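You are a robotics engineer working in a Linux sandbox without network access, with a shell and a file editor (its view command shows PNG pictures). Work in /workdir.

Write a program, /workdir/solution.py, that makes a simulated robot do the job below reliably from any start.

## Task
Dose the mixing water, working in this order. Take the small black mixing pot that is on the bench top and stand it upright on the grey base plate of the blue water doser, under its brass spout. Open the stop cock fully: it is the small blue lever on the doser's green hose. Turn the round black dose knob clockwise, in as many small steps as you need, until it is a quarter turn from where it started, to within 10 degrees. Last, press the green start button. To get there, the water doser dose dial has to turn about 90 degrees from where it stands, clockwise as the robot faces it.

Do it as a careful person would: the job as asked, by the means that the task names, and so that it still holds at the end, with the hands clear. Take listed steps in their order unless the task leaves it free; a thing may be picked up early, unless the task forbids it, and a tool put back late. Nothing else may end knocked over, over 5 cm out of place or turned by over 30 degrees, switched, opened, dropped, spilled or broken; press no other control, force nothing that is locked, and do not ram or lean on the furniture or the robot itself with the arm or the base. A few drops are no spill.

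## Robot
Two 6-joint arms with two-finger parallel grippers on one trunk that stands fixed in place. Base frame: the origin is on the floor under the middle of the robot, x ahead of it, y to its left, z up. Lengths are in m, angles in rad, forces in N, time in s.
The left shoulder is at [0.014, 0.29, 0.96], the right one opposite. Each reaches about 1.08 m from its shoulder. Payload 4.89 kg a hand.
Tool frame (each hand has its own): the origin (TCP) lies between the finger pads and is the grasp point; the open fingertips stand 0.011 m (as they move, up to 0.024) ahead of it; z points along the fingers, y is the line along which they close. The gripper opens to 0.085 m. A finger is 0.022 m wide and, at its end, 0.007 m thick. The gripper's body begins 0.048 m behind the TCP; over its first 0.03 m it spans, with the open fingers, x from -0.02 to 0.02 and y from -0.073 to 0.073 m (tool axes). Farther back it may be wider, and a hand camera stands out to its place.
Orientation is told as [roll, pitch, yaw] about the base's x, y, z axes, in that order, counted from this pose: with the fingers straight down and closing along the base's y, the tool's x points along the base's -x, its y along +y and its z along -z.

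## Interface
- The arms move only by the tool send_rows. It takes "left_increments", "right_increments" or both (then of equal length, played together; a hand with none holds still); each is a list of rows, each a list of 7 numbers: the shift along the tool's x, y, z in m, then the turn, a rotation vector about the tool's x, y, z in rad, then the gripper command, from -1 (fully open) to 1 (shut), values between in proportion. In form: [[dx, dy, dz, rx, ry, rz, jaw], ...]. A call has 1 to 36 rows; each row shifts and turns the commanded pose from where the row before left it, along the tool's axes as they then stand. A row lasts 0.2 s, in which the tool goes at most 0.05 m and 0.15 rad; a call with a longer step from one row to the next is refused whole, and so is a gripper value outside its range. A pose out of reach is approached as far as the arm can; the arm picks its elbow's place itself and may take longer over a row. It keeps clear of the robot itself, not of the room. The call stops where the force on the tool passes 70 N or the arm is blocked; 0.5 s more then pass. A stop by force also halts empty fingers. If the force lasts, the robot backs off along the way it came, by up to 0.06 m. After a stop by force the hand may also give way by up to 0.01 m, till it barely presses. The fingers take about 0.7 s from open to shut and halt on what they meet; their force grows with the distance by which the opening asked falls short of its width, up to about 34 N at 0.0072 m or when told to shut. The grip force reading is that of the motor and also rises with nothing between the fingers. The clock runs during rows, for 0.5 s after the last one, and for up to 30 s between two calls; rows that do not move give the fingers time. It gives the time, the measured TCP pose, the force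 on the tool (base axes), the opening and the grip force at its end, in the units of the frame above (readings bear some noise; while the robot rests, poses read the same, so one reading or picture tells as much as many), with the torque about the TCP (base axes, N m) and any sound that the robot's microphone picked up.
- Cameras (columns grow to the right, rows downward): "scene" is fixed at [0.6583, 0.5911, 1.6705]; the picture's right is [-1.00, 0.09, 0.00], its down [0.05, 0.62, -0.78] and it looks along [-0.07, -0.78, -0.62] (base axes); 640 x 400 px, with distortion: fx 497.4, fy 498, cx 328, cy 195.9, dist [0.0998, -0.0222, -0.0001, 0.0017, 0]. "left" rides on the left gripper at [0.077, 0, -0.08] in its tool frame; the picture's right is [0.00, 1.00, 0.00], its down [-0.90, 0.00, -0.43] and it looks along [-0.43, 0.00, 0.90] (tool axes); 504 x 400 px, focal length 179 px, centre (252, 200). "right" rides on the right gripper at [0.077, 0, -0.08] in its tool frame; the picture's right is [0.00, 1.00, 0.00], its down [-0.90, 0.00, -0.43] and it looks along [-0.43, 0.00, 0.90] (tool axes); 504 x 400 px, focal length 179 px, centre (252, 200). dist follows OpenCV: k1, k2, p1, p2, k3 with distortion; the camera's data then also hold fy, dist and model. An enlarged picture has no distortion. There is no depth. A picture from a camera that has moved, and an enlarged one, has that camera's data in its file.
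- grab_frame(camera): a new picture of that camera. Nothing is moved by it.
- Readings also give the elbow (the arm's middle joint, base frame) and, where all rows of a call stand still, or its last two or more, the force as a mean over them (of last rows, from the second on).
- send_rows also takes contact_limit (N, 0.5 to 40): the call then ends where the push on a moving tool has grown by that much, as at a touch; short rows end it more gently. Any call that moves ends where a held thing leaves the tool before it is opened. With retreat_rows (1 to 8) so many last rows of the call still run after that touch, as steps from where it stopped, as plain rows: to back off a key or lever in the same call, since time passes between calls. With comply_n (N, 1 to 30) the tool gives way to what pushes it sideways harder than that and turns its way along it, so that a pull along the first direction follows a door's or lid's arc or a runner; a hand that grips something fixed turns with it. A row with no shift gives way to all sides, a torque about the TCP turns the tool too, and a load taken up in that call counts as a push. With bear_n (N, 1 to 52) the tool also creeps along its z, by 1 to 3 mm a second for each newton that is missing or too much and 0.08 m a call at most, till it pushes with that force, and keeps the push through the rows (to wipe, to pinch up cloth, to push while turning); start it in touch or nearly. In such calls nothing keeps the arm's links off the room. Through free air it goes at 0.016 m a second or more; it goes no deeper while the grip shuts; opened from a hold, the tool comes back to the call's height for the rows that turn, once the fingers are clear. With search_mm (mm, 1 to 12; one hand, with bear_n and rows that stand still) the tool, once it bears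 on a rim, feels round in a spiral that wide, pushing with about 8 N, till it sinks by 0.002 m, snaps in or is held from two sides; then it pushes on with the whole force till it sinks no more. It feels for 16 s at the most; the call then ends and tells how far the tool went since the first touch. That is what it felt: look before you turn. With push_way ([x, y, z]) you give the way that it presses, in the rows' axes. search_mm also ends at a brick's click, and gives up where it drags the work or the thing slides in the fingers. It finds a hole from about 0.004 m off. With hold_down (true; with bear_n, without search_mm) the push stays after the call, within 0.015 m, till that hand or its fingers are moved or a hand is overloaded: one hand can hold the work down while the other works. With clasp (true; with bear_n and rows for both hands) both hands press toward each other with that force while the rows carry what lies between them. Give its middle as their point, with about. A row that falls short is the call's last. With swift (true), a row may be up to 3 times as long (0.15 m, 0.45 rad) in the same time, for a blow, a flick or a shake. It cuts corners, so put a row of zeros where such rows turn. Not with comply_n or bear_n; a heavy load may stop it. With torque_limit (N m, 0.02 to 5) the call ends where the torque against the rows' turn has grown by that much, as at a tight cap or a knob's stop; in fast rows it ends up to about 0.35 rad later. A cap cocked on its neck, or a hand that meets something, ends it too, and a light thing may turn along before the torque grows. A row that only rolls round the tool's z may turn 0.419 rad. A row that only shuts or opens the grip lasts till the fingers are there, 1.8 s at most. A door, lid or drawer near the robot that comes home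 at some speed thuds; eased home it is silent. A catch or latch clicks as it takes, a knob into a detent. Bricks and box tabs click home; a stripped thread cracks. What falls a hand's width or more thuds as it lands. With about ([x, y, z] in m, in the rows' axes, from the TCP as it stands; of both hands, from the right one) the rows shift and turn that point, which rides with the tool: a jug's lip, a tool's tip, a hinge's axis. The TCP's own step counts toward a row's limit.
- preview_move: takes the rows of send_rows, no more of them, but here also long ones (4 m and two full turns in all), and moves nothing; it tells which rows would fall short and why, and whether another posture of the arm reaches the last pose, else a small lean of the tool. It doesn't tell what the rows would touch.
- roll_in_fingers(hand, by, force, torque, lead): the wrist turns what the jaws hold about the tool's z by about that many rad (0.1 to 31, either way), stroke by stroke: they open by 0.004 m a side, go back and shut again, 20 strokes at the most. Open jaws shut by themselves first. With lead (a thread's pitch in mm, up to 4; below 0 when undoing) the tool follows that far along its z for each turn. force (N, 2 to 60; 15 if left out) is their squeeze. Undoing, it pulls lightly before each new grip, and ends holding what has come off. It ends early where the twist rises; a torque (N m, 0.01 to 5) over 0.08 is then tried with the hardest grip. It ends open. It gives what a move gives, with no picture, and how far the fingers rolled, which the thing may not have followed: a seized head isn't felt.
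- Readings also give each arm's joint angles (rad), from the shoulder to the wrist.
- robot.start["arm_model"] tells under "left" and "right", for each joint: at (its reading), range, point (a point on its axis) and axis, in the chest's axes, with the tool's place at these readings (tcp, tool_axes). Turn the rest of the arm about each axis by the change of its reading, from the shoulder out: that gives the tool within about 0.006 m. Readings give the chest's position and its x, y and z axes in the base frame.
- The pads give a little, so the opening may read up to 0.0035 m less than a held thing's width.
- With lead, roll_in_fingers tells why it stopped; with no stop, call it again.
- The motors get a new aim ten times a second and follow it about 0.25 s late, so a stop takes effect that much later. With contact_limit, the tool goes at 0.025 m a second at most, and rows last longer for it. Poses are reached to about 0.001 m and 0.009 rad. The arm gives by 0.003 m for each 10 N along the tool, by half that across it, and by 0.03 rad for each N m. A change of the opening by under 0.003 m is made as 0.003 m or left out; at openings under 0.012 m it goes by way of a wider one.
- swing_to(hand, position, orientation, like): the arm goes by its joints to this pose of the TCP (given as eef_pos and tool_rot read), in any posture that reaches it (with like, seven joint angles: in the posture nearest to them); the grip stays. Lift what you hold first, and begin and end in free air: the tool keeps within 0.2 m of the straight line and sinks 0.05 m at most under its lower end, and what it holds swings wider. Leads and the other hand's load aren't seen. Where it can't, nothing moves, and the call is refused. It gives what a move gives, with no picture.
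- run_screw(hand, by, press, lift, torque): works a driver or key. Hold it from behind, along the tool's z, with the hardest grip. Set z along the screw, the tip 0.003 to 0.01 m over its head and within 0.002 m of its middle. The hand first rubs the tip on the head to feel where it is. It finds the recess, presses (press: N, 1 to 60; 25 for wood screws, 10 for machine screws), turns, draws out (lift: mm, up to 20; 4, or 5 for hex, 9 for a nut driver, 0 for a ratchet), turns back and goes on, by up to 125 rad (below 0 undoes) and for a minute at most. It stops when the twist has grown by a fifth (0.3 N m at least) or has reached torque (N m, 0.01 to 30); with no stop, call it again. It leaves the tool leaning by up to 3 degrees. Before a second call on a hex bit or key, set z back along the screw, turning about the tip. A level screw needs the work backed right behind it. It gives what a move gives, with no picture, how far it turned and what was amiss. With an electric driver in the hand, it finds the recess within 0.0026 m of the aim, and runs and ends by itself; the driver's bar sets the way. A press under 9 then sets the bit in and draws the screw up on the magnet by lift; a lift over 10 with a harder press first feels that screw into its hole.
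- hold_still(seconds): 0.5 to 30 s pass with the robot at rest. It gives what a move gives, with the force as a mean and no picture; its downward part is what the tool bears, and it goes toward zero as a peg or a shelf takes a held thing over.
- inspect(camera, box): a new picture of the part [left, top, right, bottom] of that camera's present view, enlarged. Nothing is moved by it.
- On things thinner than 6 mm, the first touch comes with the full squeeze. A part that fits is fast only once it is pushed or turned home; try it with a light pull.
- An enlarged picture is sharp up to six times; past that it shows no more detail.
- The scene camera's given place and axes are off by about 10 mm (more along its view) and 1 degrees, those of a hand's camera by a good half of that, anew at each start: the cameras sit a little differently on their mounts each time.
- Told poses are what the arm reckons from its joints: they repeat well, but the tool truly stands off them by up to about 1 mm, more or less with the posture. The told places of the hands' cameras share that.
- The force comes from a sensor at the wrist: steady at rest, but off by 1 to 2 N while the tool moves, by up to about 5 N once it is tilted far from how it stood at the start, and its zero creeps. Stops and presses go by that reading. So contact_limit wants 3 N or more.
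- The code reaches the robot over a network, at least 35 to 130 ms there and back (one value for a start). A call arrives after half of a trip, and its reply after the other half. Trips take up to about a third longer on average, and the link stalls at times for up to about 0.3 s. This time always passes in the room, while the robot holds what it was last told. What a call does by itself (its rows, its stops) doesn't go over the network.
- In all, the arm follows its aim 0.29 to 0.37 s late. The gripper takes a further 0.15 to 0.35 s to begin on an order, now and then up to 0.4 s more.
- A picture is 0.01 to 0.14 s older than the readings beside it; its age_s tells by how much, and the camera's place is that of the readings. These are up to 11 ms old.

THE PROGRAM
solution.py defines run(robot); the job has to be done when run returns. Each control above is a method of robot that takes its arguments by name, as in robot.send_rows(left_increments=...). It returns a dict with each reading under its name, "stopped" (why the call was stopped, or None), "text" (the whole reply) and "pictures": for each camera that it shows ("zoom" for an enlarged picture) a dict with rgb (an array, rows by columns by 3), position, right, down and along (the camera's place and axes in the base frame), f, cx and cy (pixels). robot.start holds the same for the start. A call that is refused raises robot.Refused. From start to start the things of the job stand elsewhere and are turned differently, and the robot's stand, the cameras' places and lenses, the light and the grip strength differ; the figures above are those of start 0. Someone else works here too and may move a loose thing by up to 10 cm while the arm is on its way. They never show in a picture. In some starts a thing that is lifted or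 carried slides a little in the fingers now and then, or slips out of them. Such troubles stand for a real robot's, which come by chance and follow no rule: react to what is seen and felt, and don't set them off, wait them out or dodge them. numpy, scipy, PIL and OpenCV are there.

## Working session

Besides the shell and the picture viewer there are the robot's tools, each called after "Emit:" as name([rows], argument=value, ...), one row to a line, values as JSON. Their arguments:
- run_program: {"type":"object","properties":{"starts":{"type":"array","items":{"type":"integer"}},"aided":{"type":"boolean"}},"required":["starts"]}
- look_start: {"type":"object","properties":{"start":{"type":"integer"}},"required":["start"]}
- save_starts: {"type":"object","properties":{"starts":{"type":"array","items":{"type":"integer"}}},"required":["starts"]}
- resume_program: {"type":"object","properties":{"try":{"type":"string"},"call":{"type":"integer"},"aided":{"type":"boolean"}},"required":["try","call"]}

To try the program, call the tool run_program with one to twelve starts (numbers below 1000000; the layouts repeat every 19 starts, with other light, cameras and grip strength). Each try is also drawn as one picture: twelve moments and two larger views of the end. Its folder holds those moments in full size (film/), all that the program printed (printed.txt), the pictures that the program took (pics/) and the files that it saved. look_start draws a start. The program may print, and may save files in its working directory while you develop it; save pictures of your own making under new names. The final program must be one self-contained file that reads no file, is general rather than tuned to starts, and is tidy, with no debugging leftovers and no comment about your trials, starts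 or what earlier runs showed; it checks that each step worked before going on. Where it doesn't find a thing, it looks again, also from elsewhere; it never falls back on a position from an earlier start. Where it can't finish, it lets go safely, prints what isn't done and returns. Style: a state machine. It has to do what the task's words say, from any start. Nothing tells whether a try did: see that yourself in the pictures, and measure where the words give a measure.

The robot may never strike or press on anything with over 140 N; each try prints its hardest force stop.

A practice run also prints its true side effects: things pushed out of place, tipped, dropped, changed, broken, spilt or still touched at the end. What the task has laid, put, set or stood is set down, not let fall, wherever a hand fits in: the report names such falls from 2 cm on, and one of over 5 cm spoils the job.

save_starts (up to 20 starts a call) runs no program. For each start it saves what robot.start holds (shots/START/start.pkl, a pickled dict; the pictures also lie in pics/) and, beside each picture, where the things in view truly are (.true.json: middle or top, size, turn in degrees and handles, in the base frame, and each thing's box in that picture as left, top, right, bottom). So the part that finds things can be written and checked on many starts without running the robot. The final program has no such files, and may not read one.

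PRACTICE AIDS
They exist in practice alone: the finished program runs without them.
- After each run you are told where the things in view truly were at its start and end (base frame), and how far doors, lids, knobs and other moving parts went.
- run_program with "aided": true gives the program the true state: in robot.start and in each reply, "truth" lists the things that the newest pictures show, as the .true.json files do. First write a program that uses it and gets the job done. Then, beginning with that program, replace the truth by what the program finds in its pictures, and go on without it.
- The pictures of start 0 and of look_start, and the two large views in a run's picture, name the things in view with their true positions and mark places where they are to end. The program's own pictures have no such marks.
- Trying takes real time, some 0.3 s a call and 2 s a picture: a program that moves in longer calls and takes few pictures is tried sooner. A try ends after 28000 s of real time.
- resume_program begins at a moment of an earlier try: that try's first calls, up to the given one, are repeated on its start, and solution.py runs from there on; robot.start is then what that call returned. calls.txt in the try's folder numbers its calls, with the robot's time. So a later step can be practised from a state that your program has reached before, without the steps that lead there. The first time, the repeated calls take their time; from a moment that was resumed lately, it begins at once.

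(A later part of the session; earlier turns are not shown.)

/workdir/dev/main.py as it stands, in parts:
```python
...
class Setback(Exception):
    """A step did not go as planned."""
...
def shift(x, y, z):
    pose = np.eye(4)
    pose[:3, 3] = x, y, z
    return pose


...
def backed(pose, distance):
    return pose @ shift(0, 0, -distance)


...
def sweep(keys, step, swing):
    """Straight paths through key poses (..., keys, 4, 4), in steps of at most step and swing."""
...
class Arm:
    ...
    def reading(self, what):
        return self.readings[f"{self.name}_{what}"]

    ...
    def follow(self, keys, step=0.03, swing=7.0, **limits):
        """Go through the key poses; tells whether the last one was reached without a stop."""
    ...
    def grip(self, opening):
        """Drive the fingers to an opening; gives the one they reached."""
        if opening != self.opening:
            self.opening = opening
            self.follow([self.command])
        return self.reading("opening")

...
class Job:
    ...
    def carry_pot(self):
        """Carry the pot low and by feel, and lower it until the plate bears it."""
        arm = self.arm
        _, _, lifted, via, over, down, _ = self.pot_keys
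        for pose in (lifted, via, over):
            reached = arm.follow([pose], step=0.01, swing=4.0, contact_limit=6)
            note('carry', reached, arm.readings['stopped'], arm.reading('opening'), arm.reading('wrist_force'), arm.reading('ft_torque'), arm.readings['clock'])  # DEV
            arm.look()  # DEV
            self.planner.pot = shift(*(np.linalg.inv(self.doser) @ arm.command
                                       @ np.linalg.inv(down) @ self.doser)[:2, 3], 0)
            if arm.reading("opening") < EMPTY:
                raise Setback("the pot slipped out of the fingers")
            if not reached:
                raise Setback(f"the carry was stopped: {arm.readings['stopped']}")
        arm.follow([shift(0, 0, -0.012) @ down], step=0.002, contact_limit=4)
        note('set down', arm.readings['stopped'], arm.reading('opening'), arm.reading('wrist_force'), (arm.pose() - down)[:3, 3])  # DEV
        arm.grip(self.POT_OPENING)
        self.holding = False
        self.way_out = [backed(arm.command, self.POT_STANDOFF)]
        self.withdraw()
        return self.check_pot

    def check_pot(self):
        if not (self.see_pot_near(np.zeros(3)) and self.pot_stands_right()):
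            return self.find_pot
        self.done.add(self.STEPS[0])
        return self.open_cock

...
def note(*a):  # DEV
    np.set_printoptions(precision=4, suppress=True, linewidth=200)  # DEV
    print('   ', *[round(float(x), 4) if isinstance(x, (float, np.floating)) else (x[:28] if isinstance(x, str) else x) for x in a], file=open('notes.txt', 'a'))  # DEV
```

Emit:
run_program(starts=[100,101,202,203,204,205,206,207,208,209,210,211])

```text
start 100: the program ran to its end; ended at 192 s after 111 calls; force stops 0; side effects: none; picture: runs/012_start100/film.png
truly, at the start (base frame, m): mixing pot middle [0.765, -0.246, 0.915], turned -84.0 degrees; doser stand top [0.83, 0.1, 0.872], turned 180.0 degrees; water doser stop cock middle [0.878, 0.298, 1.09], turned to 0.0 degrees (shut 0.0, open 90.0); water doser dose dial middle [0.787, 0.168, 1.2], turned to 0.0 degrees (shut 0.0, open 120.0); water doser start button middle [0.79, 0.075, 1.17], slid to -0.0 (shut 0.0, open 0.005)
truly, at the end (base frame, m): mixing pot middle [0.831, 0.1, 0.927], turned -61.0 degrees; water doser stop cock middle [0.878, 0.27, 1.061], turned to 90.0 degrees (shut 0.0, open 90.0); water doser dose dial middle [0.787, 0.168, 1.2], turned to 90.1 degrees (shut 0.0, open 120.0); water doser start button middle [0.79, 0.075, 1.17], slid to -0.0 (shut 0.0, open 0.005)
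truly, parts that move: water doser stop cock turns from 0 (shut) to 90 (open) degrees: 0 at the start, 0 to 90 on the way, 90 at the end; water doser dose dial turns from 0 (shut) to 120 (open) degrees: 0 at the start, 0 to 90.1 on the way, 90.1 at the end; water doser start button slides from 0 (shut) to 5 (open) mm: -0 at the start, -0 to 4.6 on the way, -0 at the end; water doser stop button slides from 0 (shut) to 5 (open) mm: -0 at the start, -0 to -0 on the way, -0 at the end; water doser motor valve turns from 0 (shut) to 90 (open) degrees: 0 at the start, 0 to 89.5 on the way, -0 at the end; plaster mixer paddle turns from 0 (shut) to 360 (open) degrees: 0 at the start, 0 to 0 on the way, 0 at the end; plaster mixer head slides from 0 (shut) to 155 (open) mm: 0 at the start, 0 to 0 on the way, 0 at the end; plaster mixer speed dial turns from 0 (shut) to 90 (open) degrees: 0 at the start, 0 to 0 on the way, 0 at the end
The water is dosed.

start 101: the program ran to its end; ended at 188 s after 107 calls; force stops 0; side effects: none; picture: runs/012_start101/film.png
truly, at the start (base frame, m): mixing pot middle [0.68, -0.235, 0.915], turned -36.0 degrees; doser stand top [0.83, 0.05, 0.872], turned 180.0 degrees; water doser stop cock middle [0.878, 0.248, 1.09], turned to 0.0 degrees (shut 0.0, open 90.0); water doser dose dial middle [0.787, 0.118, 1.2], turned to 0.0 degrees (shut 0.0, open 120.0); water doser start button middle [0.79, 0.025, 1.17], slid to -0.0 (shut 0.0, open 0.005); water doser stop button middle [0.79, -0.03, 1.17], slid to -0.0 (shut 0.0, open 0.005)
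truly, at the end (base frame, m): mixing pot middle [0.833, 0.055, 0.927], turned -8.0 degrees; water doser stop cock middle [0.878, 0.22, 1.061], turned to 90.0 degrees (shut 0.0, open 90.0); water doser dose dial middle [0.787, 0.118, 1.2], turned to 89.4 degrees (shut 0.0, open 120.0); water doser start button middle [0.79, 0.025, 1.17], slid to -0.0 (shut 0.0, open 0.005)
truly, parts that move: water doser stop cock turns from 0 (shut) to 90 (open) degrees: 0 at the start, 0 to 90 on the way, 90 at the end; water doser dose dial turns from 0 (shut) to 120 (open) degrees: 0 at the start, 0 to 89.5 on the way, 89.4 at the end; water doser start button slides from 0 (shut) to 5 (open) mm: -0 at the start, -0 to 4.5 on the way, -0 at the end; water doser stop button slides from 0 (shut) to 5 (open) mm: -0 at the start, -0 to -0 on the way, -0 at the end; water doser motor valve turns from 0 (shut) to 90 (open) degrees: 0 at the start, 0 to 89.5 on the way, -0 at the end; plaster mixer paddle turns from 0 (shut) to 360 (open) degrees: 0 at the start, 0 to 0 on the way, 0 at the end; plaster mixer head slides from 0 (shut) to 155 (open) mm: 0 at the start, 0 to 0 on the way, 0 at the end; plaster mixer speed dial turns from 0 (shut) to 90 (open) degrees: 0 at the start, 0 to 0 on the way, 0 at the end
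The water is dosed.

start 202: the program ran to its end; ended at 199 s after 114 calls; force stops 0; side effects: none; picture: runs/012_start202/film.png
truly, at the start (base frame, m): mixing pot middle [0.451, -0.783, 0.915], turned 86.0 degrees; doser stand top [0.622, -0.481, 0.872], turned 135.0 degrees; water doser stop cock middle [0.797, -0.374, 1.09], turned to 0.0 degrees (shut 0.0, open 90.0); water doser dose dial middle [0.64, -0.402, 1.2], turned to 0.0 degrees (shut 0.0, open 120.0); water doser start button middle [0.577, -0.47, 1.17], slid to -0.0 (shut 0.0, open 0.005); water doser stop button middle [0.538, -0.509, 1.17], slid to -0.0 (shut 0.0, open 0.005); water doser motor valve middle [0.679, -0.537, 1.277], turned to 0.0 degrees (shut 0.0, open 90.0)
truly, at the end (base frame, m): mixing pot middle [0.624, -0.483, 0.927], turned 135.0 degrees; water doser stop cock middle [0.776, -0.394, 1.061], turned to 90.0 degrees (shut 0.0, open 90.0); water doser dose dial middle [0.64, -0.402, 1.2], turned to 89.8 degrees (shut 0.0, open 120.0); water doser start button middle [0.577, -0.47, 1.17], slid to -0.0 (shut 0.0, open 0.005); water doser stop button middle [0.538, -0.509, 1.17], slid to -0.0 (shut 0.0, open 0.005); water doser motor valve middle [0.679, -0.537, 1.277], turned to -0.0 degrees (shut 0.0, open 90.0); plaster mixer head middle [0.267, -0.903, 1.302], slid to 0.0 (shut 0.0, open 0.155)
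truly, parts that move: water doser stop cock turns from 0 (shut) to 90 (open) degrees: 0 at the start, 0 to 90 on the way, 90 at the end; water doser dose dial turns from 0 (shut) to 120 (open) degrees: 0 at the start, 0 to 89.8 on the way, 89.8 at the end; water doser start button slides from 0 (shut) to 5 (open) mm: -0 at the start, -0 to 4.6 on the way, -0 at the end; water doser stop button slides from 0 (shut) to 5 (open) mm: -0 at the start, -0 to -0 on the way, -0 at the end; water doser motor valve turns from 0 (shut) to 90 (open) degrees: 0 at the start, 0 to 89.5 on the way, -0 at the end; plaster mixer speed dial turns from 0 (shut) to 90 (open) degrees: 0 at the start, 0 to 0 on the way, 0 at the end; plaster mixer paddle turns from 0 (shut) to 360 (open) degrees: 0 at the start, 0 to 0 on the way, 0 at the end; plaster mixer head slides from 0 (shut) to 155 (open) mm: 0 at the start, 0 to 0 on the way, 0 at the end
The water is dosed.

start 203: the program ran to its end; ended at 198 s after 108 calls; force stops 0; side effects: none; picture: runs/012_start203/film.png
truly, at the start (base frame, m): mixing pot middle [0.382, -0.569, 0.915], turned 166.0 degrees; doser stand top [0.658, -0.516, 0.872], turned 135.0 degrees; water doser stop cock middle [0.832, -0.409, 1.09], turned to 0.0 degrees (shut 0.0, open 90.0); water doser dose dial middle [0.675, -0.438, 1.2], turned to 0.0 degrees (shut 0.0, open 120.0); water doser start button middle [0.612, -0.506, 1.17], slid to -0.0 (shut 0.0, open 0.005); water doser stop button middle [0.573, -0.545, 1.17], slid to -0.0 (shut 0.0, open 0.005)
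truly, at the end (base frame, m): mixing pot middle [0.657, -0.518, 0.927], turned -170.0 degrees; water doser stop cock middle [0.812, -0.43, 1.061], turned to 90.0 degrees (shut 0.0, open 90.0); water doser dose dial middle [0.675, -0.438, 1.2], turned to 89.7 degrees (shut 0.0, open 120.0); water doser start button middle [0.612, -0.506, 1.17], slid to -0.0 (shut 0.0, open 0.005); water doser stop button middle [0.573, -0.545, 1.17], slid to -0.0 (shut 0.0, open 0.005); water doser motor valve middle [0.714, -0.573, 1.277], turned to -0.0 degrees (shut 0.0, open 90.0)
truly, parts that move: water doser stop cock turns from 0 (shut) to 90 (open) degrees: 0 at the start, 0 to 90 on the way, 90 at the end; water doser dose dial turns from 0 (shut) to 120 (open) degrees: 0 at the start, 0 to 89.7 on the way, 89.7 at the end; water doser start button slides from 0 (shut) to 5 (open) mm: -0 at the start, -0 to 4.4 on the way, -0 at the end; water doser stop button slides from 0 (shut) to 5 (open) mm: -0 at the start, -0 to -0 on the way, -0 at the end; water doser motor valve turns from 0 (shut) to 90 (open) degrees: 0 at the start, 0 to 89.5 on the way, -0 at the end; plaster mixer speed dial turns from 0 (shut) to 90 (open) degrees: 0 at the start, 0 to 0 on the way, 0 at the end; plaster mixer paddle turns from 0 (shut) to 360 (open) degrees: 0 at the start, 0 to 0 on the way, 0 at the end
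The water is dosed.

start 204: the program ran to its end; ended at 218 s after 125 calls; force stops 0; side effects: none; picture: runs/012_start204/film.png
truly, at the start (base frame, m): mixing pot middle [0.778, -0.279, 0.915], turned -128.0 degrees; doser stand top [0.78, 0.05, 0.872], turned 180.0 degrees; water doser stop cock middle [0.828, 0.248, 1.09], turned to 0.0 degrees (shut 0.0, open 90.0); water doser dose dial middle [0.737, 0.118, 1.2], turned to 0.0 degrees (shut 0.0, open 120.0); water doser start button middle [0.74, 0.025, 1.17], slid to -0.0 (shut 0.0, open 0.005); water doser stop button middle [0.74, -0.03, 1.17], slid to -0.0 (shut 0.0, open 0.005)
truly, at the end (base frame, m): mixing pot middle [0.781, 0.051, 0.927], turned -104.0 degrees; water doser stop cock middle [0.828, 0.22, 1.061], turned to 90.0 degrees (shut 0.0, open 90.0); water doser dose dial middle [0.737, 0.118, 1.2], turned to 90.4 degrees (shut 0.0, open 120.0); water doser start button middle [0.74, 0.025, 1.17], slid to -0.0 (shut 0.0, open 0.005)
truly, parts that move: water doser stop cock turns from 0 (shut) to 90 (open) degrees: 0 at the start, 0 to 90 on the way, 90 at the end; water doser dose dial turns from 0 (shut) to 120 (open) degrees: 0 at the start, 0 to 90.4 on the way, 90.4 at the end; water doser start button slides from 0 (shut) to 5 (open) mm: -0 at the start, -0 to 4.5 on the way, -0 at the end; water doser stop button slides from 0 (shut) to 5 (open) mm: -0 at the start, -0 to -0 on the way, -0 at the end; water doser motor valve turns from 0 (shut) to 90 (open) degrees: 0 at the start, 0 to 89.5 on the way, -0 at the end; plaster mixer paddle turns from 0 (shut) to 360 (open) degrees: 0 at the start, 0 to 0 on the way, 0 at the end; plaster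 mixer head slides from 0 (shut) to 155 (open) mm: 0 at the start, 0 to 0 on the way, 0 at the end; plaster mixer speed dial turns from 0 (shut) to 90 (open) degrees: 0 at the start, 0 to 0 on the way, 0 at the end
The water is dosed.

start 205: the program ran to its end; ended at 215 s after 123 calls; force stops 0; side effects: none; picture: runs/012_start205/film.png
truly, at the start (base frame, m): mixing pot middle [0.966, -0.345, 0.915], turned 84.0 degrees; doser stand top [0.78, 0.0, 0.872], turned 180.0 degrees; water doser stop cock middle [0.828, 0.198, 1.09], turned to 0.0 degrees (shut 0.0, open 90.0); water doser dose dial middle [0.737, 0.068, 1.2], turned to 0.0 degrees (shut 0.0, open 120.0); water doser start button middle [0.74, -0.025, 1.17], slid to -0.0 (shut 0.0, open 0.005); water doser stop button middle [0.74, -0.08, 1.17], slid to -0.0 (shut 0.0, open 0.005)
truly, at the end (base frame, m): mixing pot middle [0.781, -0.002, 0.927], turned 131.0 degrees; water doser stop cock middle [0.828, 0.17, 1.061], turned to 90.0 degrees (shut 0.0, open 90.0); water doser dose dial middle [0.737, 0.068, 1.2], turned to 90.5 degrees (shut 0.0, open 120.0); water doser start button middle [0.74, -0.025, 1.17], slid to -0.0 (shut 0.0, open 0.005)
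truly, parts that move: water doser stop cock turns from 0 (shut) to 90 (open) degrees: 0 at the start, 0 to 90 on the way, 90 at the end; water doser dose dial turns from 0 (shut) to 120 (open) degrees: 0 at the start, 0 to 90.5 on the way, 90.5 at the end; water doser start button slides from 0 (shut) to 5 (open) mm: -0 at the start, -0 to 4.4 on the way, -0 at the end; water doser stop button slides from 0 (shut) to 5 (open) mm: -0 at the start, -0 to -0 on the way, -0 at the end; water doser motor valve turns from 0 (shut) to 90 (open) degrees: 0 at the start, 0 to 89.5 on the way, -0 at the end; plaster mixer paddle turns from 0 (shut) to 360 (open) degrees: 0 at the start, 0 to 0 on the way, 0 at the end; plaster mixer head slides from 0 (shut) to 155 (open) mm: 0 at the start, 0 to 0 on the way, 0 at the end; plaster mixer speed dial turns from 0 (shut) to 90 (open) degrees: 0 at the start, 0 to 0 on the way, 0 at the end
The water is dosed.

start 206: the program ran to its end; ended at 199 s after 111 calls; force stops 0; side effects: none; picture: runs/012_start206/film.png
truly, at the start (base frame, m): mixing pot middle [0.726, -0.237, 0.915], turned 17.0 degrees; doser stand top [0.78, 0.1, 0.872], turned 180.0 degrees; water doser stop cock middle [0.828, 0.298, 1.09], turned to 0.0 degrees (shut 0.0, open 90.0); water doser dose dial middle [0.737, 0.168, 1.2], turned to 0.0 degrees (shut 0.0, open 120.0); water doser start button middle [0.74, 0.075, 1.17], slid to -0.0 (shut 0.0, open 0.005); water doser stop button middle [0.74, 0.02, 1.17], slid to -0.0 (shut 0.0, open 0.005)
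truly, at the end (base frame, m): mixing pot middle [0.78, 0.099, 0.927], turned 40.0 degrees; water doser stop cock middle [0.828, 0.27, 1.061], turned to 90.0 degrees (shut 0.0, open 90.0); water doser dose dial middle [0.737, 0.168, 1.2], turned to 91.0 degrees (shut 0.0, open 120.0); water doser start button middle [0.74, 0.075, 1.17], slid to -0.0 (shut 0.0, open 0.005)
truly, parts that move: water doser stop cock turns from 0 (shut) to 90 (open) degrees: 0 at the start, 0 to 90 on the way, 90 at the end; water doser dose dial turns from 0 (shut) to 120 (open) degrees: 0 at the start, 0 to 91 on the way, 91 at the end; water doser start button slides from 0 (shut) to 5 (open) mm: -0 at the start, -0 to 4.5 on the way, -0 at the end; water doser stop button slides from 0 (shut) to 5 (open) mm: -0 at the start, -0 to -0 on the way, -0 at the end; water doser motor valve turns from 0 (shut) to 90 (open) degrees: 0 at the start, 0 to 89.5 on the way, -0 at the end; plaster mixer paddle turns from 0 (shut) to 360 (open) degrees: 0 at the start, 0 to 0 on the way, 0 at the end; plaster mixer head slides from 0 (shut) to 155 (open) mm: 0 at the start, 0 to 0 on the way, 0 at the end; plaster mixer speed dial turns from 0 (shut) to 90 (open) degrees: 0 at the start, 0 to 0 on the way, 0 at the end
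The water is dosed.

start 207: the program ran to its end; ended at 186 s after 107 calls; force stops 0; side effects: none; picture: runs/012_start207/film.png
truly, at the start (base frame, m): mixing pot middle [0.654, -0.218, 0.915], turned 170.0 degrees; doser stand top [0.78, 0.1, 0.872], turned 180.0 degrees; water doser stop cock middle [0.828, 0.298, 1.09], turned to 0.0 degrees (shut 0.0, open 90.0); water doser dose dial middle [0.737, 0.168, 1.2], turned to 0.0 degrees (shut 0.0, open 120.0); water doser start button middle [0.74, 0.075, 1.17], slid to -0.0 (shut 0.0, open 0.005); water doser stop button middle [0.74, 0.02, 1.17], slid to -0.0 (shut 0.0, open 0.005)
truly, at the end (base frame, m): mixing pot middle [0.781, 0.099, 0.927], turned -166.0 degrees; doser stand top [0.78, 0.1, 0.872], turned 180.0 degrees; water doser stop cock middle [0.828, 0.27, 1.061], turned to 90.0 degrees (shut 0.0, open 90.0); water doser dose dial middle [0.737, 0.168, 1.2], turned to 89.9 degrees (shut 0.0, open 120.0); water doser start button middle [0.74, 0.075, 1.17], slid to -0.0 (shut 0.0, open 0.005)
truly, parts that move: water doser stop cock turns from 0 (shut) to 90 (open) degrees: 0 at the start, 0 to 90 on the way, 90 at the end; water doser dose dial turns from 0 (shut) to 120 (open) degrees: 0 at the start, 0 to 89.9 on the way, 89.9 at the end; water doser start button slides from 0 (shut) to 5 (open) mm: -0 at the start, -0 to 4.6 on the way, -0 at the end; water doser stop button slides from 0 (shut) to 5 (open) mm: -0 at the start, -0 to -0 on the way, -0 at the end; water doser motor valve turns from 0 (shut) to 90 (open) degrees: 0 at the start, 0 to 89.5 on the way, -0 at the end; plaster mixer paddle turns from 0 (shut) to 360 (open) degrees: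 0 at the start, 0 to 0 on the way, 0 at the end; plaster mixer head slides from 0 (shut) to 155 (open) mm: 0 at the start, 0 to 0 on the way, 0 at the end; plaster mixer speed dial turns from 0 (shut) to 90 (open) degrees: 0 at the start, 0 to 0 on the way, 0 at the end
The water is dosed.

start 208: the program ran to its end; ended at 231 s after 132 calls; force stops 0; side effects: none; picture: runs/012_start208/film.png
truly, at the start (base frame, m): mixing pot middle [0.696, -0.233, 0.915], turned -144.0 degrees; doser stand top [0.78, 0.1, 0.872], turned 180.0 degrees; water doser stop cock middle [0.828, 0.298, 1.09], turned to 0.0 degrees (shut 0.0, open 90.0); water doser dose dial middle [0.737, 0.168, 1.2], turned to 0.0 degrees (shut 0.0, open 120.0); water doser start button middle [0.74, 0.075, 1.17], slid to -0.0 (shut 0.0, open 0.005); water doser stop button middle [0.74, 0.02, 1.17], slid to -0.0 (shut 0.0, open 0.005)
truly, at the end (base frame, m): mixing pot middle [0.782, 0.1, 0.927], turned -120.0 degrees; water doser stop cock middle [0.828, 0.27, 1.061], turned to 90.0 degrees (shut 0.0, open 90.0); water doser dose dial middle [0.737, 0.168, 1.2], turned to 90.0 degrees (shut 0.0, open 120.0); water doser start button middle [0.74, 0.075, 1.17], slid to -0.0 (shut 0.0, open 0.005)
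truly, parts that move: water doser stop cock turns from 0 (shut) to 90 (open) degrees: 0 at the start, 0 to 90 on the way, 90 at the end; water doser dose dial turns from 0 (shut) to 120 (open) degrees: 0 at the start, 0 to 90 on the way, 90 at the end; water doser start button slides from 0 (shut) to 5 (open) mm: -0 at the start, -0 to 4.6 on the way, -0 at the end; water doser stop button slides from 0 (shut) to 5 (open) mm: -0 at the start, -0 to -0 on the way, -0 at the end; water doser motor valve turns from 0 (shut) to 90 (open) degrees: 0 at the start, 0 to 89.5 on the way, -0 at the end; plaster mixer paddle turns from 0 (shut) to 360 (open) degrees: 0 at the start, 0 to 0 on the way, 0 at the end; plaster mixer head slides from 0 (shut) to 155 (open) mm: 0 at the start, 0 to 0 on the way, 0 at the end; plaster mixer speed dial turns from 0 (shut) to 90 (open) degrees: 0 at the start, 0 to 0 on the way, 0 at the end
The water is dosed.

start 209: the program ran to its end; ended at 197 s after 113 calls; force stops 0; side effects: none; picture: runs/012_start209/film.png
truly, at the start (base frame, m): mixing pot middle [0.828, -0.346, 0.915], turned 53.0 degrees; doser stand top [0.83, -0.05, 0.872], turned 180.0 degrees; water doser stop cock middle [0.878, 0.148, 1.09], turned to 0.0 degrees (shut 0.0, open 90.0); water doser dose dial middle [0.787, 0.018, 1.2], turned to 0.0 degrees (shut 0.0, open 120.0); water doser start button middle [0.79, -0.075, 1.17], slid to -0.0 (shut 0.0, open 0.005)
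truly, at the end (base frame, m): mixing pot middle [0.831, -0.05, 0.927], turned 77.0 degrees; water doser stop cock middle [0.878, 0.12, 1.061], turned to 90.0 degrees (shut 0.0, open 90.0); water doser dose dial middle [0.787, 0.018, 1.2], turned to 90.1 degrees (shut 0.0, open 120.0); water doser start button middle [0.79, -0.075, 1.17], slid to -0.0 (shut 0.0, open 0.005)
truly, parts that move: water doser stop cock turns from 0 (shut) to 90 (open) degrees: 0 at the start, 0 to 90 on the way, 90 at the end; water doser dose dial turns from 0 (shut) to 120 (open) degrees: 0 at the start, 0 to 90.2 on the way, 90.1 at the end; water doser start button slides from 0 (shut) to 5 (open) mm: -0 at the start, -0 to 4.5 on the way, -0 at the end; water doser stop button slides from 0 (shut) to 5 (open) mm: -0 at the start, -0 to -0 on the way, -0 at the end; water doser motor valve turns from 0 (shut) to 90 (open) degrees: 0 at the start, 0 to 89.5 on the way, -0 at the end; plaster mixer paddle turns from 0 (shut) to 360 (open) degrees: 0 at the start, 0 to 0 on the way, 0 at the end; plaster mixer head slides from 0 (shut) to 155 (open) mm: 0 at the start, 0 to 0 on the way, 0 at the end; plaster mixer speed dial turns from 0 (shut) to 90 (open) degrees: 0 at the start, 0 to 0 on the way, 0 at the end
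The water is dosed.

start 210: the program ran to its end; ended at 191 s after 111 calls; force stops 0; side effects: none; picture: runs/012_start210/film.png
truly, at the start (base frame, m): mixing pot middle [0.695, -0.183, 0.915], turned 6.0 degrees; doser stand top [0.78, 0.1, 0.872], turned 180.0 degrees; water doser stop cock middle [0.828, 0.298, 1.09], turned to 0.0 degrees (shut 0.0, open 90.0); water doser dose dial middle [0.737, 0.168, 1.2], turned to 0.0 degrees (shut 0.0, open 120.0); water doser start button middle [0.74, 0.075, 1.17], slid to -0.0 (shut 0.0, open 0.005); water doser stop button middle [0.74, 0.02, 1.17], slid to -0.0 (shut 0.0, open 0.005)
truly, at the end (base frame, m): mixing pot middle [0.78, 0.1, 0.927], turned 30.0 degrees; water doser stop cock middle [0.828, 0.27, 1.061], turned to 90.0 degrees (shut 0.0, open 90.0); water doser dose dial middle [0.737, 0.168, 1.2], turned to 90.3 degrees (shut 0.0, open 120.0); water doser start button middle [0.74, 0.075, 1.17], slid to -0.0 (shut 0.0, open 0.005)
truly, parts that move: water doser stop cock turns from 0 (shut) to 90 (open) degrees: 0 at the start, 0 to 90 on the way, 90 at the end; water doser dose dial turns from 0 (shut) to 120 (open) degrees: 0 at the start, 0 to 90.3 on the way, 90.3 at the end; water doser start button slides from 0 (shut) to 5 (open) mm: -0 at the start, -0 to 4.5 on the way, -0 at the end; water doser stop button slides from 0 (shut) to 5 (open) mm: -0 at the start, -0 to -0 on the way, -0 at the end; water doser motor valve turns from 0 (shut) to 90 (open) degrees: 0 at the start, 0 to 89.5 on the way, -0 at the end; plaster mixer paddle turns from 0 (shut) to 360 (open) degrees: 0 at the start, 0 to 0 on the way, 0 at the end; plaster mixer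 head slides from 0 (shut) to 155 (open) mm: 0 at the start, 0 to 0 on the way, 0 at the end; plaster mixer speed dial turns from 0 (shut) to 90 (open) degrees: 0 at the start, 0 to 0 on the way, 0 at the end
The water is dosed.

start 211: the program ran to its end; ended at 187 s after 108 calls; force stops 0; side effects: none; picture: runs/012_start211/film.png
truly, at the start (base frame, m): mixing pot middle [0.774, -0.259, 0.915], turned -35.0 degrees; doser stand top [0.78, 0.05, 0.872], turned 180.0 degrees; water doser stop cock middle [0.828, 0.248, 1.09], turned to 0.0 degrees (shut 0.0, open 90.0); water doser dose dial middle [0.737, 0.118, 1.2], turned to 0.0 degrees (shut 0.0, open 120.0); water doser start button middle [0.74, 0.025, 1.17], slid to -0.0 (shut 0.0, open 0.005); water doser stop button middle [0.74, -0.03, 1.17], slid to -0.0 (shut 0.0, open 0.005)
truly, at the end (base frame, m): mixing pot middle [0.781, 0.05, 0.927], turned -10.0 degrees; doser stand top [0.78, 0.05, 0.872], turned 180.0 degrees; water doser stop cock middle [0.828, 0.22, 1.061], turned to 90.0 degrees (shut 0.0, open 90.0); water doser dose dial middle [0.737, 0.118, 1.2], turned to 89.2 degrees (shut 0.0, open 120.0); water doser start button middle [0.74, 0.025, 1.17], slid to -0.0 (shut 0.0, open 0.005)
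truly, parts that move: water doser stop cock turns from 0 (shut) to 90 (open) degrees: 0 at the start, 0 to 90 on the way, 90 at the end; water doser dose dial turns from 0 (shut) to 120 (open) degrees: 0 at the start, 0 to 89.2 on the way, 89.2 at the end; water doser start button slides from 0 (shut) to 5 (open) mm: -0 at the start, -0 to 4.4 on the way, -0 at the end; water doser stop button slides from 0 (shut) to 5 (open) mm: -0 at the start, -0 to -0 on the way, -0 at the end; water doser motor valve turns from 0 (shut) to 90 (open) degrees: 0 at the start, 0 to 89.5 on the way, -0 at the end; plaster mixer paddle turns from 0 (shut) to 360 (open) degrees: 0 at the start, 0 to 0 on the way, 0 at the end; plaster mixer head slides from 0 (shut) to 155 (open) mm: 0 at the start, 0 to 0 on the way, 0 at the end; plaster mixer speed dial turns from 0 (shut) to 90 (open) degrees: 0 at the start, 0 to 0 on the way, 0 at the end
The water is dosed.
```

```bash
cd /workdir; for d in runs/012_*; do echo "== $d: $(grep -E 'gripped 0.00|^ *carry (T|F)|set down|lost' $d/notes.txt | awk '{if($1=="gripped")printf "G%s ",$2; else if($1=="carry")printf "c%s:%s ",substr($2,1,1),$4; else if($1=="set")printf "down%s ",$NF; else printf "LOST "}')"; done; cat runs/012_start208/notes.txt | grep -vE 'choose|trace|reading' | cut -c1-120 | sed -n 3,22p
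```

```text
== runs/012_start100: G0.0057 cT:0.0057 cT:0.0057 cT:0.0057 down-0.0005] 
== runs/012_start101: G0.0048 cT:0.0048 cT:0.0039 cT:0.0039 down0.0017] 
== runs/012_start202: G0.0085 cT:0.0082 cT:0.0082 cT:0.0082 down] 
== runs/012_start203: G0.0075 cT:0.0075 cT:0.0075 cT:0.0075 down-0.0014] 
== runs/012_start204: LOST G0.0072 cT:0.0072 cT:0.0072 cT:0.0072 down] 
== runs/012_start205: LOST G0.0076 cT:0.0076 cT:0.0076 cT:0.0076 down-0.0005] 
== runs/012_start206: G0.0048 cT:0.0048 cT:0.0048 cT:0.0048 down-0.0016] 
== runs/012_start207: G0.0048 cT:0.0048 cT:0.0048 cT:0.0048 down-0.0009] 
== runs/012_start208: LOST G0.0065 cT:0.0065 cT:0.0065 cT:0.0065 down0.0003] 
== runs/012_start209: G0.0051 cT:0.0051 cT:0.0051 cT:0.0051 down-0.0004] 
== runs/012_start210: G0.0077 cT:0.0077 cT:0.0077 cT:0.0077 down0.0002] 
== runs/012_start211: G0.0072 cT:0.0072 cT:0.0072 cT:0.0072 down-0.0013] 
    pot [-0.0863 -0.3337 -0.0109] tilt 0.4463
    pot close 0.08 [-0.0872 -0.3329 -0.0104] tilt 0.472
    pot lost 0.058
    pot [-0.1079 -0.2467 -0.0113] tilt 0.4474
    pot close 0.08 [-0.11   -0.2449 -0.0107] tilt 0.4671
    pot close 0.058 [-0.1096 -0.2446 -0.0113] tilt 0.4105
    pot close 0.0 [-0.1093 -0.2447 -0.0116] tilt 0.4459
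    gripped 0.0065 [-1.1, 0.4, 0.8]
    carry height 0.025
    carry True None 0.0065 [-1.1, 0.5, -0.6] [0.05, -0.07, -0.04] 68.8
    carry True None 0.0065 [-1.0, 0.2, -1.0] [0.07, -0.06, -0.03] 74.7
    carry True None 0.0065 [-1.1, 0.1, -1.3] [0.09, -0.08, -0.04] 80.5
    set down stopped in row 16 (right han 0.0065 [-1.0, 0.4, 1.1] [0.0003 0.0008 0.0003]
    pot [-0.0032 -0.0015  0.0009] tilt 0.4918
    lever -90.5
    fit [0.7796 0.0991 0.8717] -0.2117 [ 1.3475 -8.5446 -0.6428 -1.0413 -4.085   0.327   3.7993 -2.7787 -2.4563  4.5248 
    lever pushed stopped in row 10 (left hand [0.1, 4.0, -0.8] [0.0007 0.0006 0.0001]
    lever -179.5
    knob -60.0
    knob gripped 0.0121 [1.3, 1.9, 0.1]
```

```bash
cd /workdir; cat > dev/mk_drop.py <<'EOF'
s=open('dev/main.py').read()
a='''            reached = arm.follow([pose], step=0.01, swing=4.0, contact_limit=6)
'''
b='''            if self.visits[self.carry_pot] == 1 and pose is not lifted:
                pick = int(self.robot.start["pictures"]["scene"]["rgb"][::7, ::7].sum()) % 6
                want = (0.24, 0.18, 0.155, 0.14, 0.125, 0.06)[pick]
                hit = None
                for q in sweep([arm.command, pose], 0.002, 1.0):
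                    at = (np.linalg.inv(self.doser) @ q @ np.linalg.inv(down) @ self.doser)[:2, 3]
                    if max(-at[1], 0.02 - at[0]) < want:
                        hit = q
                        break
                if hit is not None:
                    arm.follow([hit], step=0.01, swing=4.0, contact_limit=6)
                    note('DROP', want, at)
                    arm.grip(0.03)
                    arm.follow([backed(arm.command, 0.012)])
                    arm.grip(0.0)
                    pose = arm.command
                    note('after drop', arm.reading('opening'))
                    self.planner.pot = shift(*at, 0)
                    raise Setback("the pot slipped out (test)")
'''+a
assert s.count(a)==1
s=s.replace(a,b)
s=s.replace('''        self.done.add(self.STEPS[0])
        return self.open_cock''','''        self.done.add(self.STEPS[0])
        return None''')
open('solution.py','w').write(s)
EOF
python dev/mk_drop.py
```

```text
(no output)
```

Emit:
run_program(starts=[0,1,2,3,11,12,15,8])

```text
start 0: the program ran to its end; ended at 115 s after 68 calls; force stops 0; side effects: none; picture: runs/013_start0/film.png
truly, at the start (base frame, m): mixing pot middle [0.828, -0.346, 0.915], turned 53.0 degrees; doser stand top [0.83, -0.05, 0.872], turned 180.0 degrees; water doser stop cock middle [0.878, 0.148, 1.09], turned to 0.0 degrees (shut 0.0, open 90.0); water doser dose dial middle [0.787, 0.018, 1.2], turned to 0.0 degrees (shut 0.0, open 120.0); water doser start button middle [0.79, -0.075, 1.17], slid to -0.0 (shut 0.0, open 0.005); water doser stop button middle [0.79, -0.13, 1.17], slid to -0.0 (shut 0.0, open 0.005)
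truly, at the end (base frame, m): mixing pot middle [0.833, -0.05, 0.927], turned 70.0 degrees; doser stand top [0.83, -0.05, 0.872], turned 180.0 degrees; water doser stop cock middle [0.878, 0.148, 1.09], turned to 0.0 degrees (shut 0.0, open 90.0); water doser dose dial middle [0.787, 0.018, 1.2], turned to 0.0 degrees (shut 0.0, open 120.0); water doser start button middle [0.79, -0.075, 1.17], slid to -0.0 (shut 0.0, open 0.005)
truly, parts that move: water doser stop cock turns from 0 (shut) to 90 (open) degrees: 0 at the start, 0 to 0 on the way, 0 at the end; water doser dose dial turns from 0 (shut) to 120 (open) degrees: 0 at the start, 0 to 0 on the way, 0 at the end; water doser start button slides from 0 (shut) to 5 (open) mm: -0 at the start, -0 to -0 on the way, -0 at the end; water doser stop button slides from 0 (shut) to 5 (open) mm: -0 at the start, -0 to -0 on the way, -0 at the end; water doser motor valve turns from 0 (shut) to 90 (open) degrees: 0 at the start, 0 to 0 on the way, 0 at the end; plaster mixer paddle turns from 0 (shut) to 360 (open) degrees: 0 at the start, 0 to 0 on the way, 0 at the end; plaster mixer head slides from 0 (shut) to 155 (open) mm: 0 at the start, 0 to 0 on the way, 0 at the end; plaster mixer speed dial turns from 0 (shut) to 90 (open) degrees: 0 at the start, 0 to 0 on the way, 0 at the end
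carry_pot: the pot slipped out (test)
Not done: open the stop cock; turn the dose knob; press the start button

start 1: the program ran to its end; ended at 112 s after 69 calls; force stops 0; side effects: none; picture: runs/013_start1/film.png
truly, at the start (base frame, m): mixing pot middle [0.695, -0.183, 0.915], turned 6.0 degrees; doser stand top [0.78, 0.1, 0.872], turned 180.0 degrees; water doser stop cock middle [0.828, 0.298, 1.09], turned to 0.0 degrees (shut 0.0, open 90.0); water doser dose dial middle [0.737, 0.168, 1.2], turned to 0.0 degrees (shut 0.0, open 120.0); water doser start button middle [0.74, 0.075, 1.17], slid to -0.0 (shut 0.0, open 0.005); water doser stop button middle [0.74, 0.02, 1.17], slid to -0.0 (shut 0.0, open 0.005)
truly, at the end (base frame, m): mixing pot middle [0.78, 0.1, 0.927], turned 45.0 degrees; doser stand top [0.78, 0.1, 0.872], turned 180.0 degrees; water doser stop cock middle [0.828, 0.298, 1.09], turned to 0.0 degrees (shut 0.0, open 90.0); water doser dose dial middle [0.737, 0.168, 1.2], turned to 0.0 degrees (shut 0.0, open 120.0); water doser start button middle [0.74, 0.075, 1.17], slid to -0.0 (shut 0.0, open 0.005)
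truly, parts that move: water doser stop cock turns from 0 (shut) to 90 (open) degrees: 0 at the start, 0 to 0 on the way, 0 at the end; water doser dose dial turns from 0 (shut) to 120 (open) degrees: 0 at the start, 0 to 0 on the way, 0 at the end; water doser start button slides from 0 (shut) to 5 (open) mm: -0 at the start, -0 to -0 on the way, -0 at the end; water doser stop button slides from 0 (shut) to 5 (open) mm: -0 at the start, -0 to -0 on the way, -0 at the end; water doser motor valve turns from 0 (shut) to 90 (open) degrees: 0 at the start, 0 to 0 on the way, 0 at the end; plaster mixer paddle turns from 0 (shut) to 360 (open) degrees: 0 at the start, 0 to 0 on the way, 0 at the end; plaster mixer head slides from 0 (shut) to 155 (open) mm: 0 at the start, 0 to 0 on the way, 0 at the end; plaster mixer speed dial turns from 0 (shut) to 90 (open) degrees: 0 at the start, 0 to 0 on the way, 0 at the end
carry_pot: the pot slipped out (test)
Not done: open the stop cock; turn the dose knob; press the start button

start 2: the program ran to its end; ended at 118 s after 69 calls; force stops 0; side effects: none; picture: runs/013_start2/film.png
truly, at the start (base frame, m): mixing pot middle [0.774, -0.259, 0.915], turned -35.0 degrees; doser stand top [0.78, 0.05, 0.872], turned -180.0 degrees; water doser stop cock middle [0.828, 0.249, 1.09], turned to 0.0 degrees (shut 0.0, open 90.0); water doser dose dial middle [0.737, 0.118, 1.2], turned to 0.0 degrees (shut 0.0, open 120.0); water doser start button middle [0.74, 0.025, 1.17], slid to -0.0 (shut 0.0, open 0.005); water doser stop button middle [0.74, -0.03, 1.17], slid to -0.0 (shut 0.0, open 0.005)
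truly, at the end (base frame, m): mixing pot middle [0.788, 0.05, 0.927], turned -9.0 degrees; doser stand top [0.78, 0.05, 0.872], turned -180.0 degrees; water doser stop cock middle [0.828, 0.249, 1.09], turned to 0.0 degrees (shut 0.0, open 90.0); water doser dose dial middle [0.737, 0.118, 1.2], turned to 0.0 degrees (shut 0.0, open 120.0); water doser start button middle [0.74, 0.025, 1.17], slid to -0.0 (shut 0.0, open 0.005)
truly, parts that move: water doser stop cock turns from 0 (shut) to 90 (open) degrees: 0 at the start, 0 to 0 on the way, 0 at the end; water doser dose dial turns from 0 (shut) to 120 (open) degrees: 0 at the start, 0 to 0 on the way, 0 at the end; water doser start button slides from 0 (shut) to 5 (open) mm: -0 at the start, -0 to -0 on the way, -0 at the end; water doser stop button slides from 0 (shut) to 5 (open) mm: -0 at the start, -0 to -0 on the way, -0 at the end; water doser motor valve turns from 0 (shut) to 90 (open) degrees: 0 at the start, 0 to 0 on the way, 0 at the end; plaster mixer paddle turns from 0 (shut) to 360 (open) degrees: 0 at the start, 0 to 0 on the way, 0 at the end; plaster mixer head slides from 0 (shut) to 155 (open) mm: 0 at the start, 0 to 0 on the way, 0 at the end; plaster mixer speed dial turns from 0 (shut) to 90 (open) degrees: 0 at the start, 0 to 0 on the way, 0 at the end
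carry_pot: the pot slipped out (test)
Not done: open the stop cock; turn the dose knob; press the start button

start 3: the program ran to its end; ended at 114 s after 66 calls; force stops 0; side effects: none; picture: runs/013_start3/film.png
truly, at the start (base frame, m): mixing pot middle [0.623, -0.168, 0.915], turned 126.0 degrees; doser stand top [0.78, 0.05, 0.872], turned 180.0 degrees; water doser stop cock middle [0.828, 0.248, 1.09], turned to 0.0 degrees (shut 0.0, open 90.0); water doser dose dial middle [0.737, 0.118, 1.2], turned to 0.0 degrees (shut 0.0, open 120.0); water doser start button middle [0.74, 0.025, 1.17], slid to -0.0 (shut 0.0, open 0.005); water doser stop button middle [0.74, -0.03, 1.17], slid to -0.0 (shut 0.0, open 0.005)
truly, at the end (base frame, m): mixing pot middle [0.781, 0.051, 0.927], turned 151.0 degrees; doser stand top [0.78, 0.05, 0.872], turned 180.0 degrees; water doser stop cock middle [0.828, 0.248, 1.09], turned to 0.0 degrees (shut 0.0, open 90.0); water doser dose dial middle [0.737, 0.118, 1.2], turned to 0.0 degrees (shut 0.0, open 120.0); water doser start button middle [0.74, 0.025, 1.17], slid to -0.0 (shut 0.0, open 0.005)
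truly, parts that move: water doser stop cock turns from 0 (shut) to 90 (open) degrees: 0 at the start, 0 to 0 on the way, 0 at the end; water doser dose dial turns from 0 (shut) to 120 (open) degrees: 0 at the start, 0 to 0 on the way, 0 at the end; water doser start button slides from 0 (shut) to 5 (open) mm: -0 at the start, -0 to -0 on the way, -0 at the end; water doser stop button slides from 0 (shut) to 5 (open) mm: -0 at the start, -0 to -0 on the way, -0 at the end; water doser motor valve turns from 0 (shut) to 90 (open) degrees: 0 at the start, 0 to 0 on the way, 0 at the end; plaster mixer paddle turns from 0 (shut) to 360 (open) degrees: 0 at the start, 0 to 0 on the way, 0 at the end; plaster mixer head slides from 0 (shut) to 155 (open) mm: 0 at the start, 0 to 0 on the way, 0 at the end; plaster mixer speed dial turns from 0 (shut) to 90 (open) degrees: 0 at the start, 0 to 0 on the way, 0 at the end
carry_pot: the pot slipped out (test)
Not done: open the stop cock; turn the dose knob; press the start button

start 11: the program ran to its end; ended at 129 s after 76 calls; force stops 0; side effects: none; picture: runs/013_start11/film.png
truly, at the start (base frame, m): mixing pot middle [0.54, -0.7, 0.915], turned -31.0 degrees; doser stand top [0.693, -0.481, 0.872], turned 135.0 degrees; water doser stop cock middle [0.867, -0.374, 1.09], turned to 0.0 degrees (shut 0.0, open 90.0); water doser dose dial middle [0.711, -0.402, 1.2], turned to 0.0 degrees (shut 0.0, open 120.0); water doser start button middle [0.647, -0.47, 1.17], slid to -0.0 (shut 0.0, open 0.005); water doser stop button middle [0.608, -0.509, 1.17], slid to -0.0 (shut 0.0, open 0.005)
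truly, at the end (base frame, m): mixing pot middle [0.693, -0.482, 0.927], turned 0.0 degrees; doser stand top [0.693, -0.481, 0.872], turned 135.0 degrees; water doser stop cock middle [0.867, -0.374, 1.09], turned to 0.0 degrees (shut 0.0, open 90.0); water doser dose dial middle [0.711, -0.402, 1.2], turned to 0.0 degrees (shut 0.0, open 120.0); water doser start button middle [0.647, -0.47, 1.17], slid to -0.0 (shut 0.0, open 0.005); water doser stop button middle [0.608, -0.509, 1.17], slid to -0.0 (shut 0.0, open 0.005); plaster mixer head middle [0.338, -0.903, 1.302], slid to 0.0 (shut 0.0, open 0.155); water doser motor valve middle [0.75, -0.537, 1.277], turned to 0.0 degrees (shut 0.0, open 90.0)
truly, parts that move: water doser stop cock turns from 0 (shut) to 90 (open) degrees: 0 at the start, 0 to 0 on the way, 0 at the end; water doser dose dial turns from 0 (shut) to 120 (open) degrees: 0 at the start, 0 to 0 on the way, 0 at the end; water doser start button slides from 0 (shut) to 5 (open) mm: -0 at the start, -0 to -0 on the way, -0 at the end; water doser stop button slides from 0 (shut) to 5 (open) mm: -0 at the start, -0 to -0 on the way, -0 at the end; water doser motor valve turns from 0 (shut) to 90 (open) degrees: 0 at the start, 0 to 0 on the way, 0 at the end; plaster mixer speed dial turns from 0 (shut) to 90 (open) degrees: 0 at the start, 0 to 0 on the way, 0 at the end; plaster mixer paddle turns from 0 (shut) to 360 (open) degrees: 0 at the start, 0 to 0 on the way, 0 at the end; plaster mixer switch turns from 0 (shut) to 90 (open) degrees: 0 at the start, 0 to 0 on the way, 0 at the end
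carry_pot: the pot slipped out (test)
Not done: open the stop cock; turn the dose knob; press the start button

start 12: the program ran to its end; ended at 130 s after 75 calls; force stops 0; side effects: none; picture: runs/013_start12/film.png
truly, at the start (base frame, m): mixing pot middle [0.451, -0.783, 0.915], turned 86.0 degrees; doser stand top [0.622, -0.481, 0.872], turned 135.0 degrees; water doser stop cock middle [0.797, -0.374, 1.09], turned to 0.0 degrees (shut 0.0, open 90.0); water doser dose dial middle [0.64, -0.402, 1.2], turned to 0.0 degrees (shut 0.0, open 120.0); water doser start button middle [0.577, -0.47, 1.17], slid to -0.0 (shut 0.0, open 0.005); water doser stop button middle [0.538, -0.509, 1.17], slid to -0.0 (shut 0.0, open 0.005); water doser motor valve middle [0.679, -0.537, 1.277], turned to 0.0 degrees (shut 0.0, open 90.0)
truly, at the end (base frame, m): mixing pot middle [0.627, -0.482, 0.927], turned 89.0 degrees; doser stand top [0.622, -0.481, 0.872], turned 135.0 degrees; water doser stop cock middle [0.797, -0.374, 1.09], turned to 0.0 degrees (shut 0.0, open 90.0); water doser dose dial middle [0.64, -0.402, 1.2], turned to 0.0 degrees (shut 0.0, open 120.0); water doser start button middle [0.577, -0.47, 1.17], slid to -0.0 (shut 0.0, open 0.005); water doser stop button middle [0.538, -0.509, 1.17], slid to -0.0 (shut 0.0, open 0.005); water doser motor valve middle [0.679, -0.537, 1.277], turned to 0.0 degrees (shut 0.0, open 90.0); plaster mixer head middle [0.267, -0.903, 1.302], slid to 0.0 (shut 0.0, open 0.155)
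truly, parts that move: water doser stop cock turns from 0 (shut) to 90 (open) degrees: 0 at the start, 0 to 0 on the way, 0 at the end; water doser dose dial turns from 0 (shut) to 120 (open) degrees: 0 at the start, 0 to 0 on the way, 0 at the end; water doser start button slides from 0 (shut) to 5 (open) mm: -0 at the start, -0 to -0 on the way, -0 at the end; water doser stop button slides from 0 (shut) to 5 (open) mm: -0 at the start, -0 to -0 on the way, -0 at the end; water doser motor valve turns from 0 (shut) to 90 (open) degrees: 0 at the start, 0 to 0 on the way, 0 at the end; plaster mixer speed dial turns from 0 (shut) to 90 (open) degrees: 0 at the start, 0 to 0 on the way, 0 at the end; plaster mixer paddle turns from 0 (shut) to 360 (open) degrees: 0 at the start, 0 to 0 on the way, 0 at the end; plaster mixer head slides from 0 (shut) to 155 (open) mm: 0 at the start, 0 to 0 on the way, 0 at the end
carry_pot: the pot slipped out (test)
Not done: open the stop cock; turn the dose knob; press the start button

start 15: the program ran to its end; ended at 171 s after 87 calls; force stops 0; side effects: none; picture: runs/013_start15/film.png
truly, at the start (base frame, m): mixing pot middle [0.966, -0.345, 0.915], turned 84.0 degrees; doser stand top [0.78, 0.0, 0.872], turned 180.0 degrees; water doser stop cock middle [0.828, 0.198, 1.09], turned to 0.0 degrees (shut 0.0, open 90.0); water doser dose dial middle [0.737, 0.068, 1.2], turned to 0.0 degrees (shut 0.0, open 120.0); water doser start button middle [0.74, -0.025, 1.17], slid to -0.0 (shut 0.0, open 0.005); plaster mixer head middle [0.827, -0.55, 1.302], slid to 0.0 (shut 0.0, open 0.155)
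truly, at the end (base frame, m): mixing pot middle [0.78, 0.001, 0.927], turned 32.0 degrees; doser stand top [0.78, 0.0, 0.872], turned 180.0 degrees; water doser stop cock middle [0.828, 0.198, 1.09], turned to 0.0 degrees (shut 0.0, open 90.0); water doser dose dial middle [0.737, 0.068, 1.2], turned to 0.0 degrees (shut 0.0, open 120.0); water doser start button middle [0.74, -0.025, 1.17], slid to -0.0 (shut 0.0, open 0.005)
truly, parts that move: water doser stop cock turns from 0 (shut) to 90 (open) degrees: 0 at the start, 0 to 0 on the way, 0 at the end; water doser dose dial turns from 0 (shut) to 120 (open) degrees: 0 at the start, 0 to 0 on the way, 0 at the end; water doser start button slides from 0 (shut) to 5 (open) mm: -0 at the start, -0 to -0 on the way, -0 at the end; plaster mixer head slides from 0 (shut) to 155 (open) mm: 0 at the start, 0 to 0 on the way, 0 at the end; water doser stop button slides from 0 (shut) to 5 (open) mm: -0 at the start, -0 to -0 on the way, -0 at the end; water doser motor valve turns from 0 (shut) to 90 (open) degrees: 0 at the start, 0 to 0 on the way, 0 at the end; plaster mixer paddle turns from 0 (shut) to 360 (open) degrees: 0 at the start, 0 to 0 on the way, 0 at the end; plaster mixer speed dial turns from 0 (shut) to 90 (open) degrees: 0 at the start, 0 to 0 on the way, 0 at the end
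grasp_pot: no arm has room for it
carry_pot: the pot slipped out (test)
Not done: open the stop cock; turn the dose knob; press the start button

start 8: the program ran to its end; ended at 118 s after 65 calls; force stops 0; side effects: none; picture: runs/013_start8/film.png
truly, at the start (base frame, m): mixing pot middle [0.827, -0.305, 0.915], turned -6.0 degrees; doser stand top [0.93, 0.05, 0.872], turned 180.0 degrees; water doser stop cock middle [0.978, 0.248, 1.09], turned to 0.0 degrees (shut 0.0, open 90.0); water doser dose dial middle [0.887, 0.118, 1.2], turned to 0.0 degrees (shut 0.0, open 120.0); water doser start button middle [0.89, 0.025, 1.17], slid to -0.0 (shut 0.0, open 0.005)
truly, at the end (base frame, m): mixing pot middle [0.931, 0.05, 0.927], turned 26.0 degrees; doser stand top [0.93, 0.05, 0.872], turned 180.0 degrees; water doser stop cock middle [0.978, 0.248, 1.09], turned to 0.0 degrees (shut 0.0, open 90.0); water doser dose dial middle [0.887, 0.118, 1.2], turned to 0.0 degrees (shut 0.0, open 120.0); water doser start button middle [0.89, 0.025, 1.17], slid to -0.0 (shut 0.0, open 0.005)
truly, parts that move: water doser stop cock turns from 0 (shut) to 90 (open) degrees: 0 at the start, 0 to 0 on the way, 0 at the end; water doser dose dial turns from 0 (shut) to 120 (open) degrees: 0 at the start, 0 to 0 on the way, 0 at the end; water doser start button slides from 0 (shut) to 5 (open) mm: -0 at the start, -0 to -0 on the way, -0 at the end; water doser stop button slides from 0 (shut) to 5 (open) mm: -0 at the start, -0 to -0 on the way, -0 at the end; water doser motor valve turns from 0 (shut) to 90 (open) degrees: 0 at the start, 0 to 0 on the way, 0 at the end; plaster mixer paddle turns from 0 (shut) to 360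 (open) degrees: 0 at the start, 0 to 0 on the way, 0 at the end; plaster mixer head slides from 0 (shut) to 155 (open) mm: 0 at the start, 0 to 0 on the way, 0 at the end; plaster mixer speed dial turns from 0 (shut) to 90 (open) degrees: 0 at the start, 0 to 0 on the way, 0 at the end
carry_pot: the pot slipped out (test)
Not done: open the stop cock; turn the dose knob; press the start button
```

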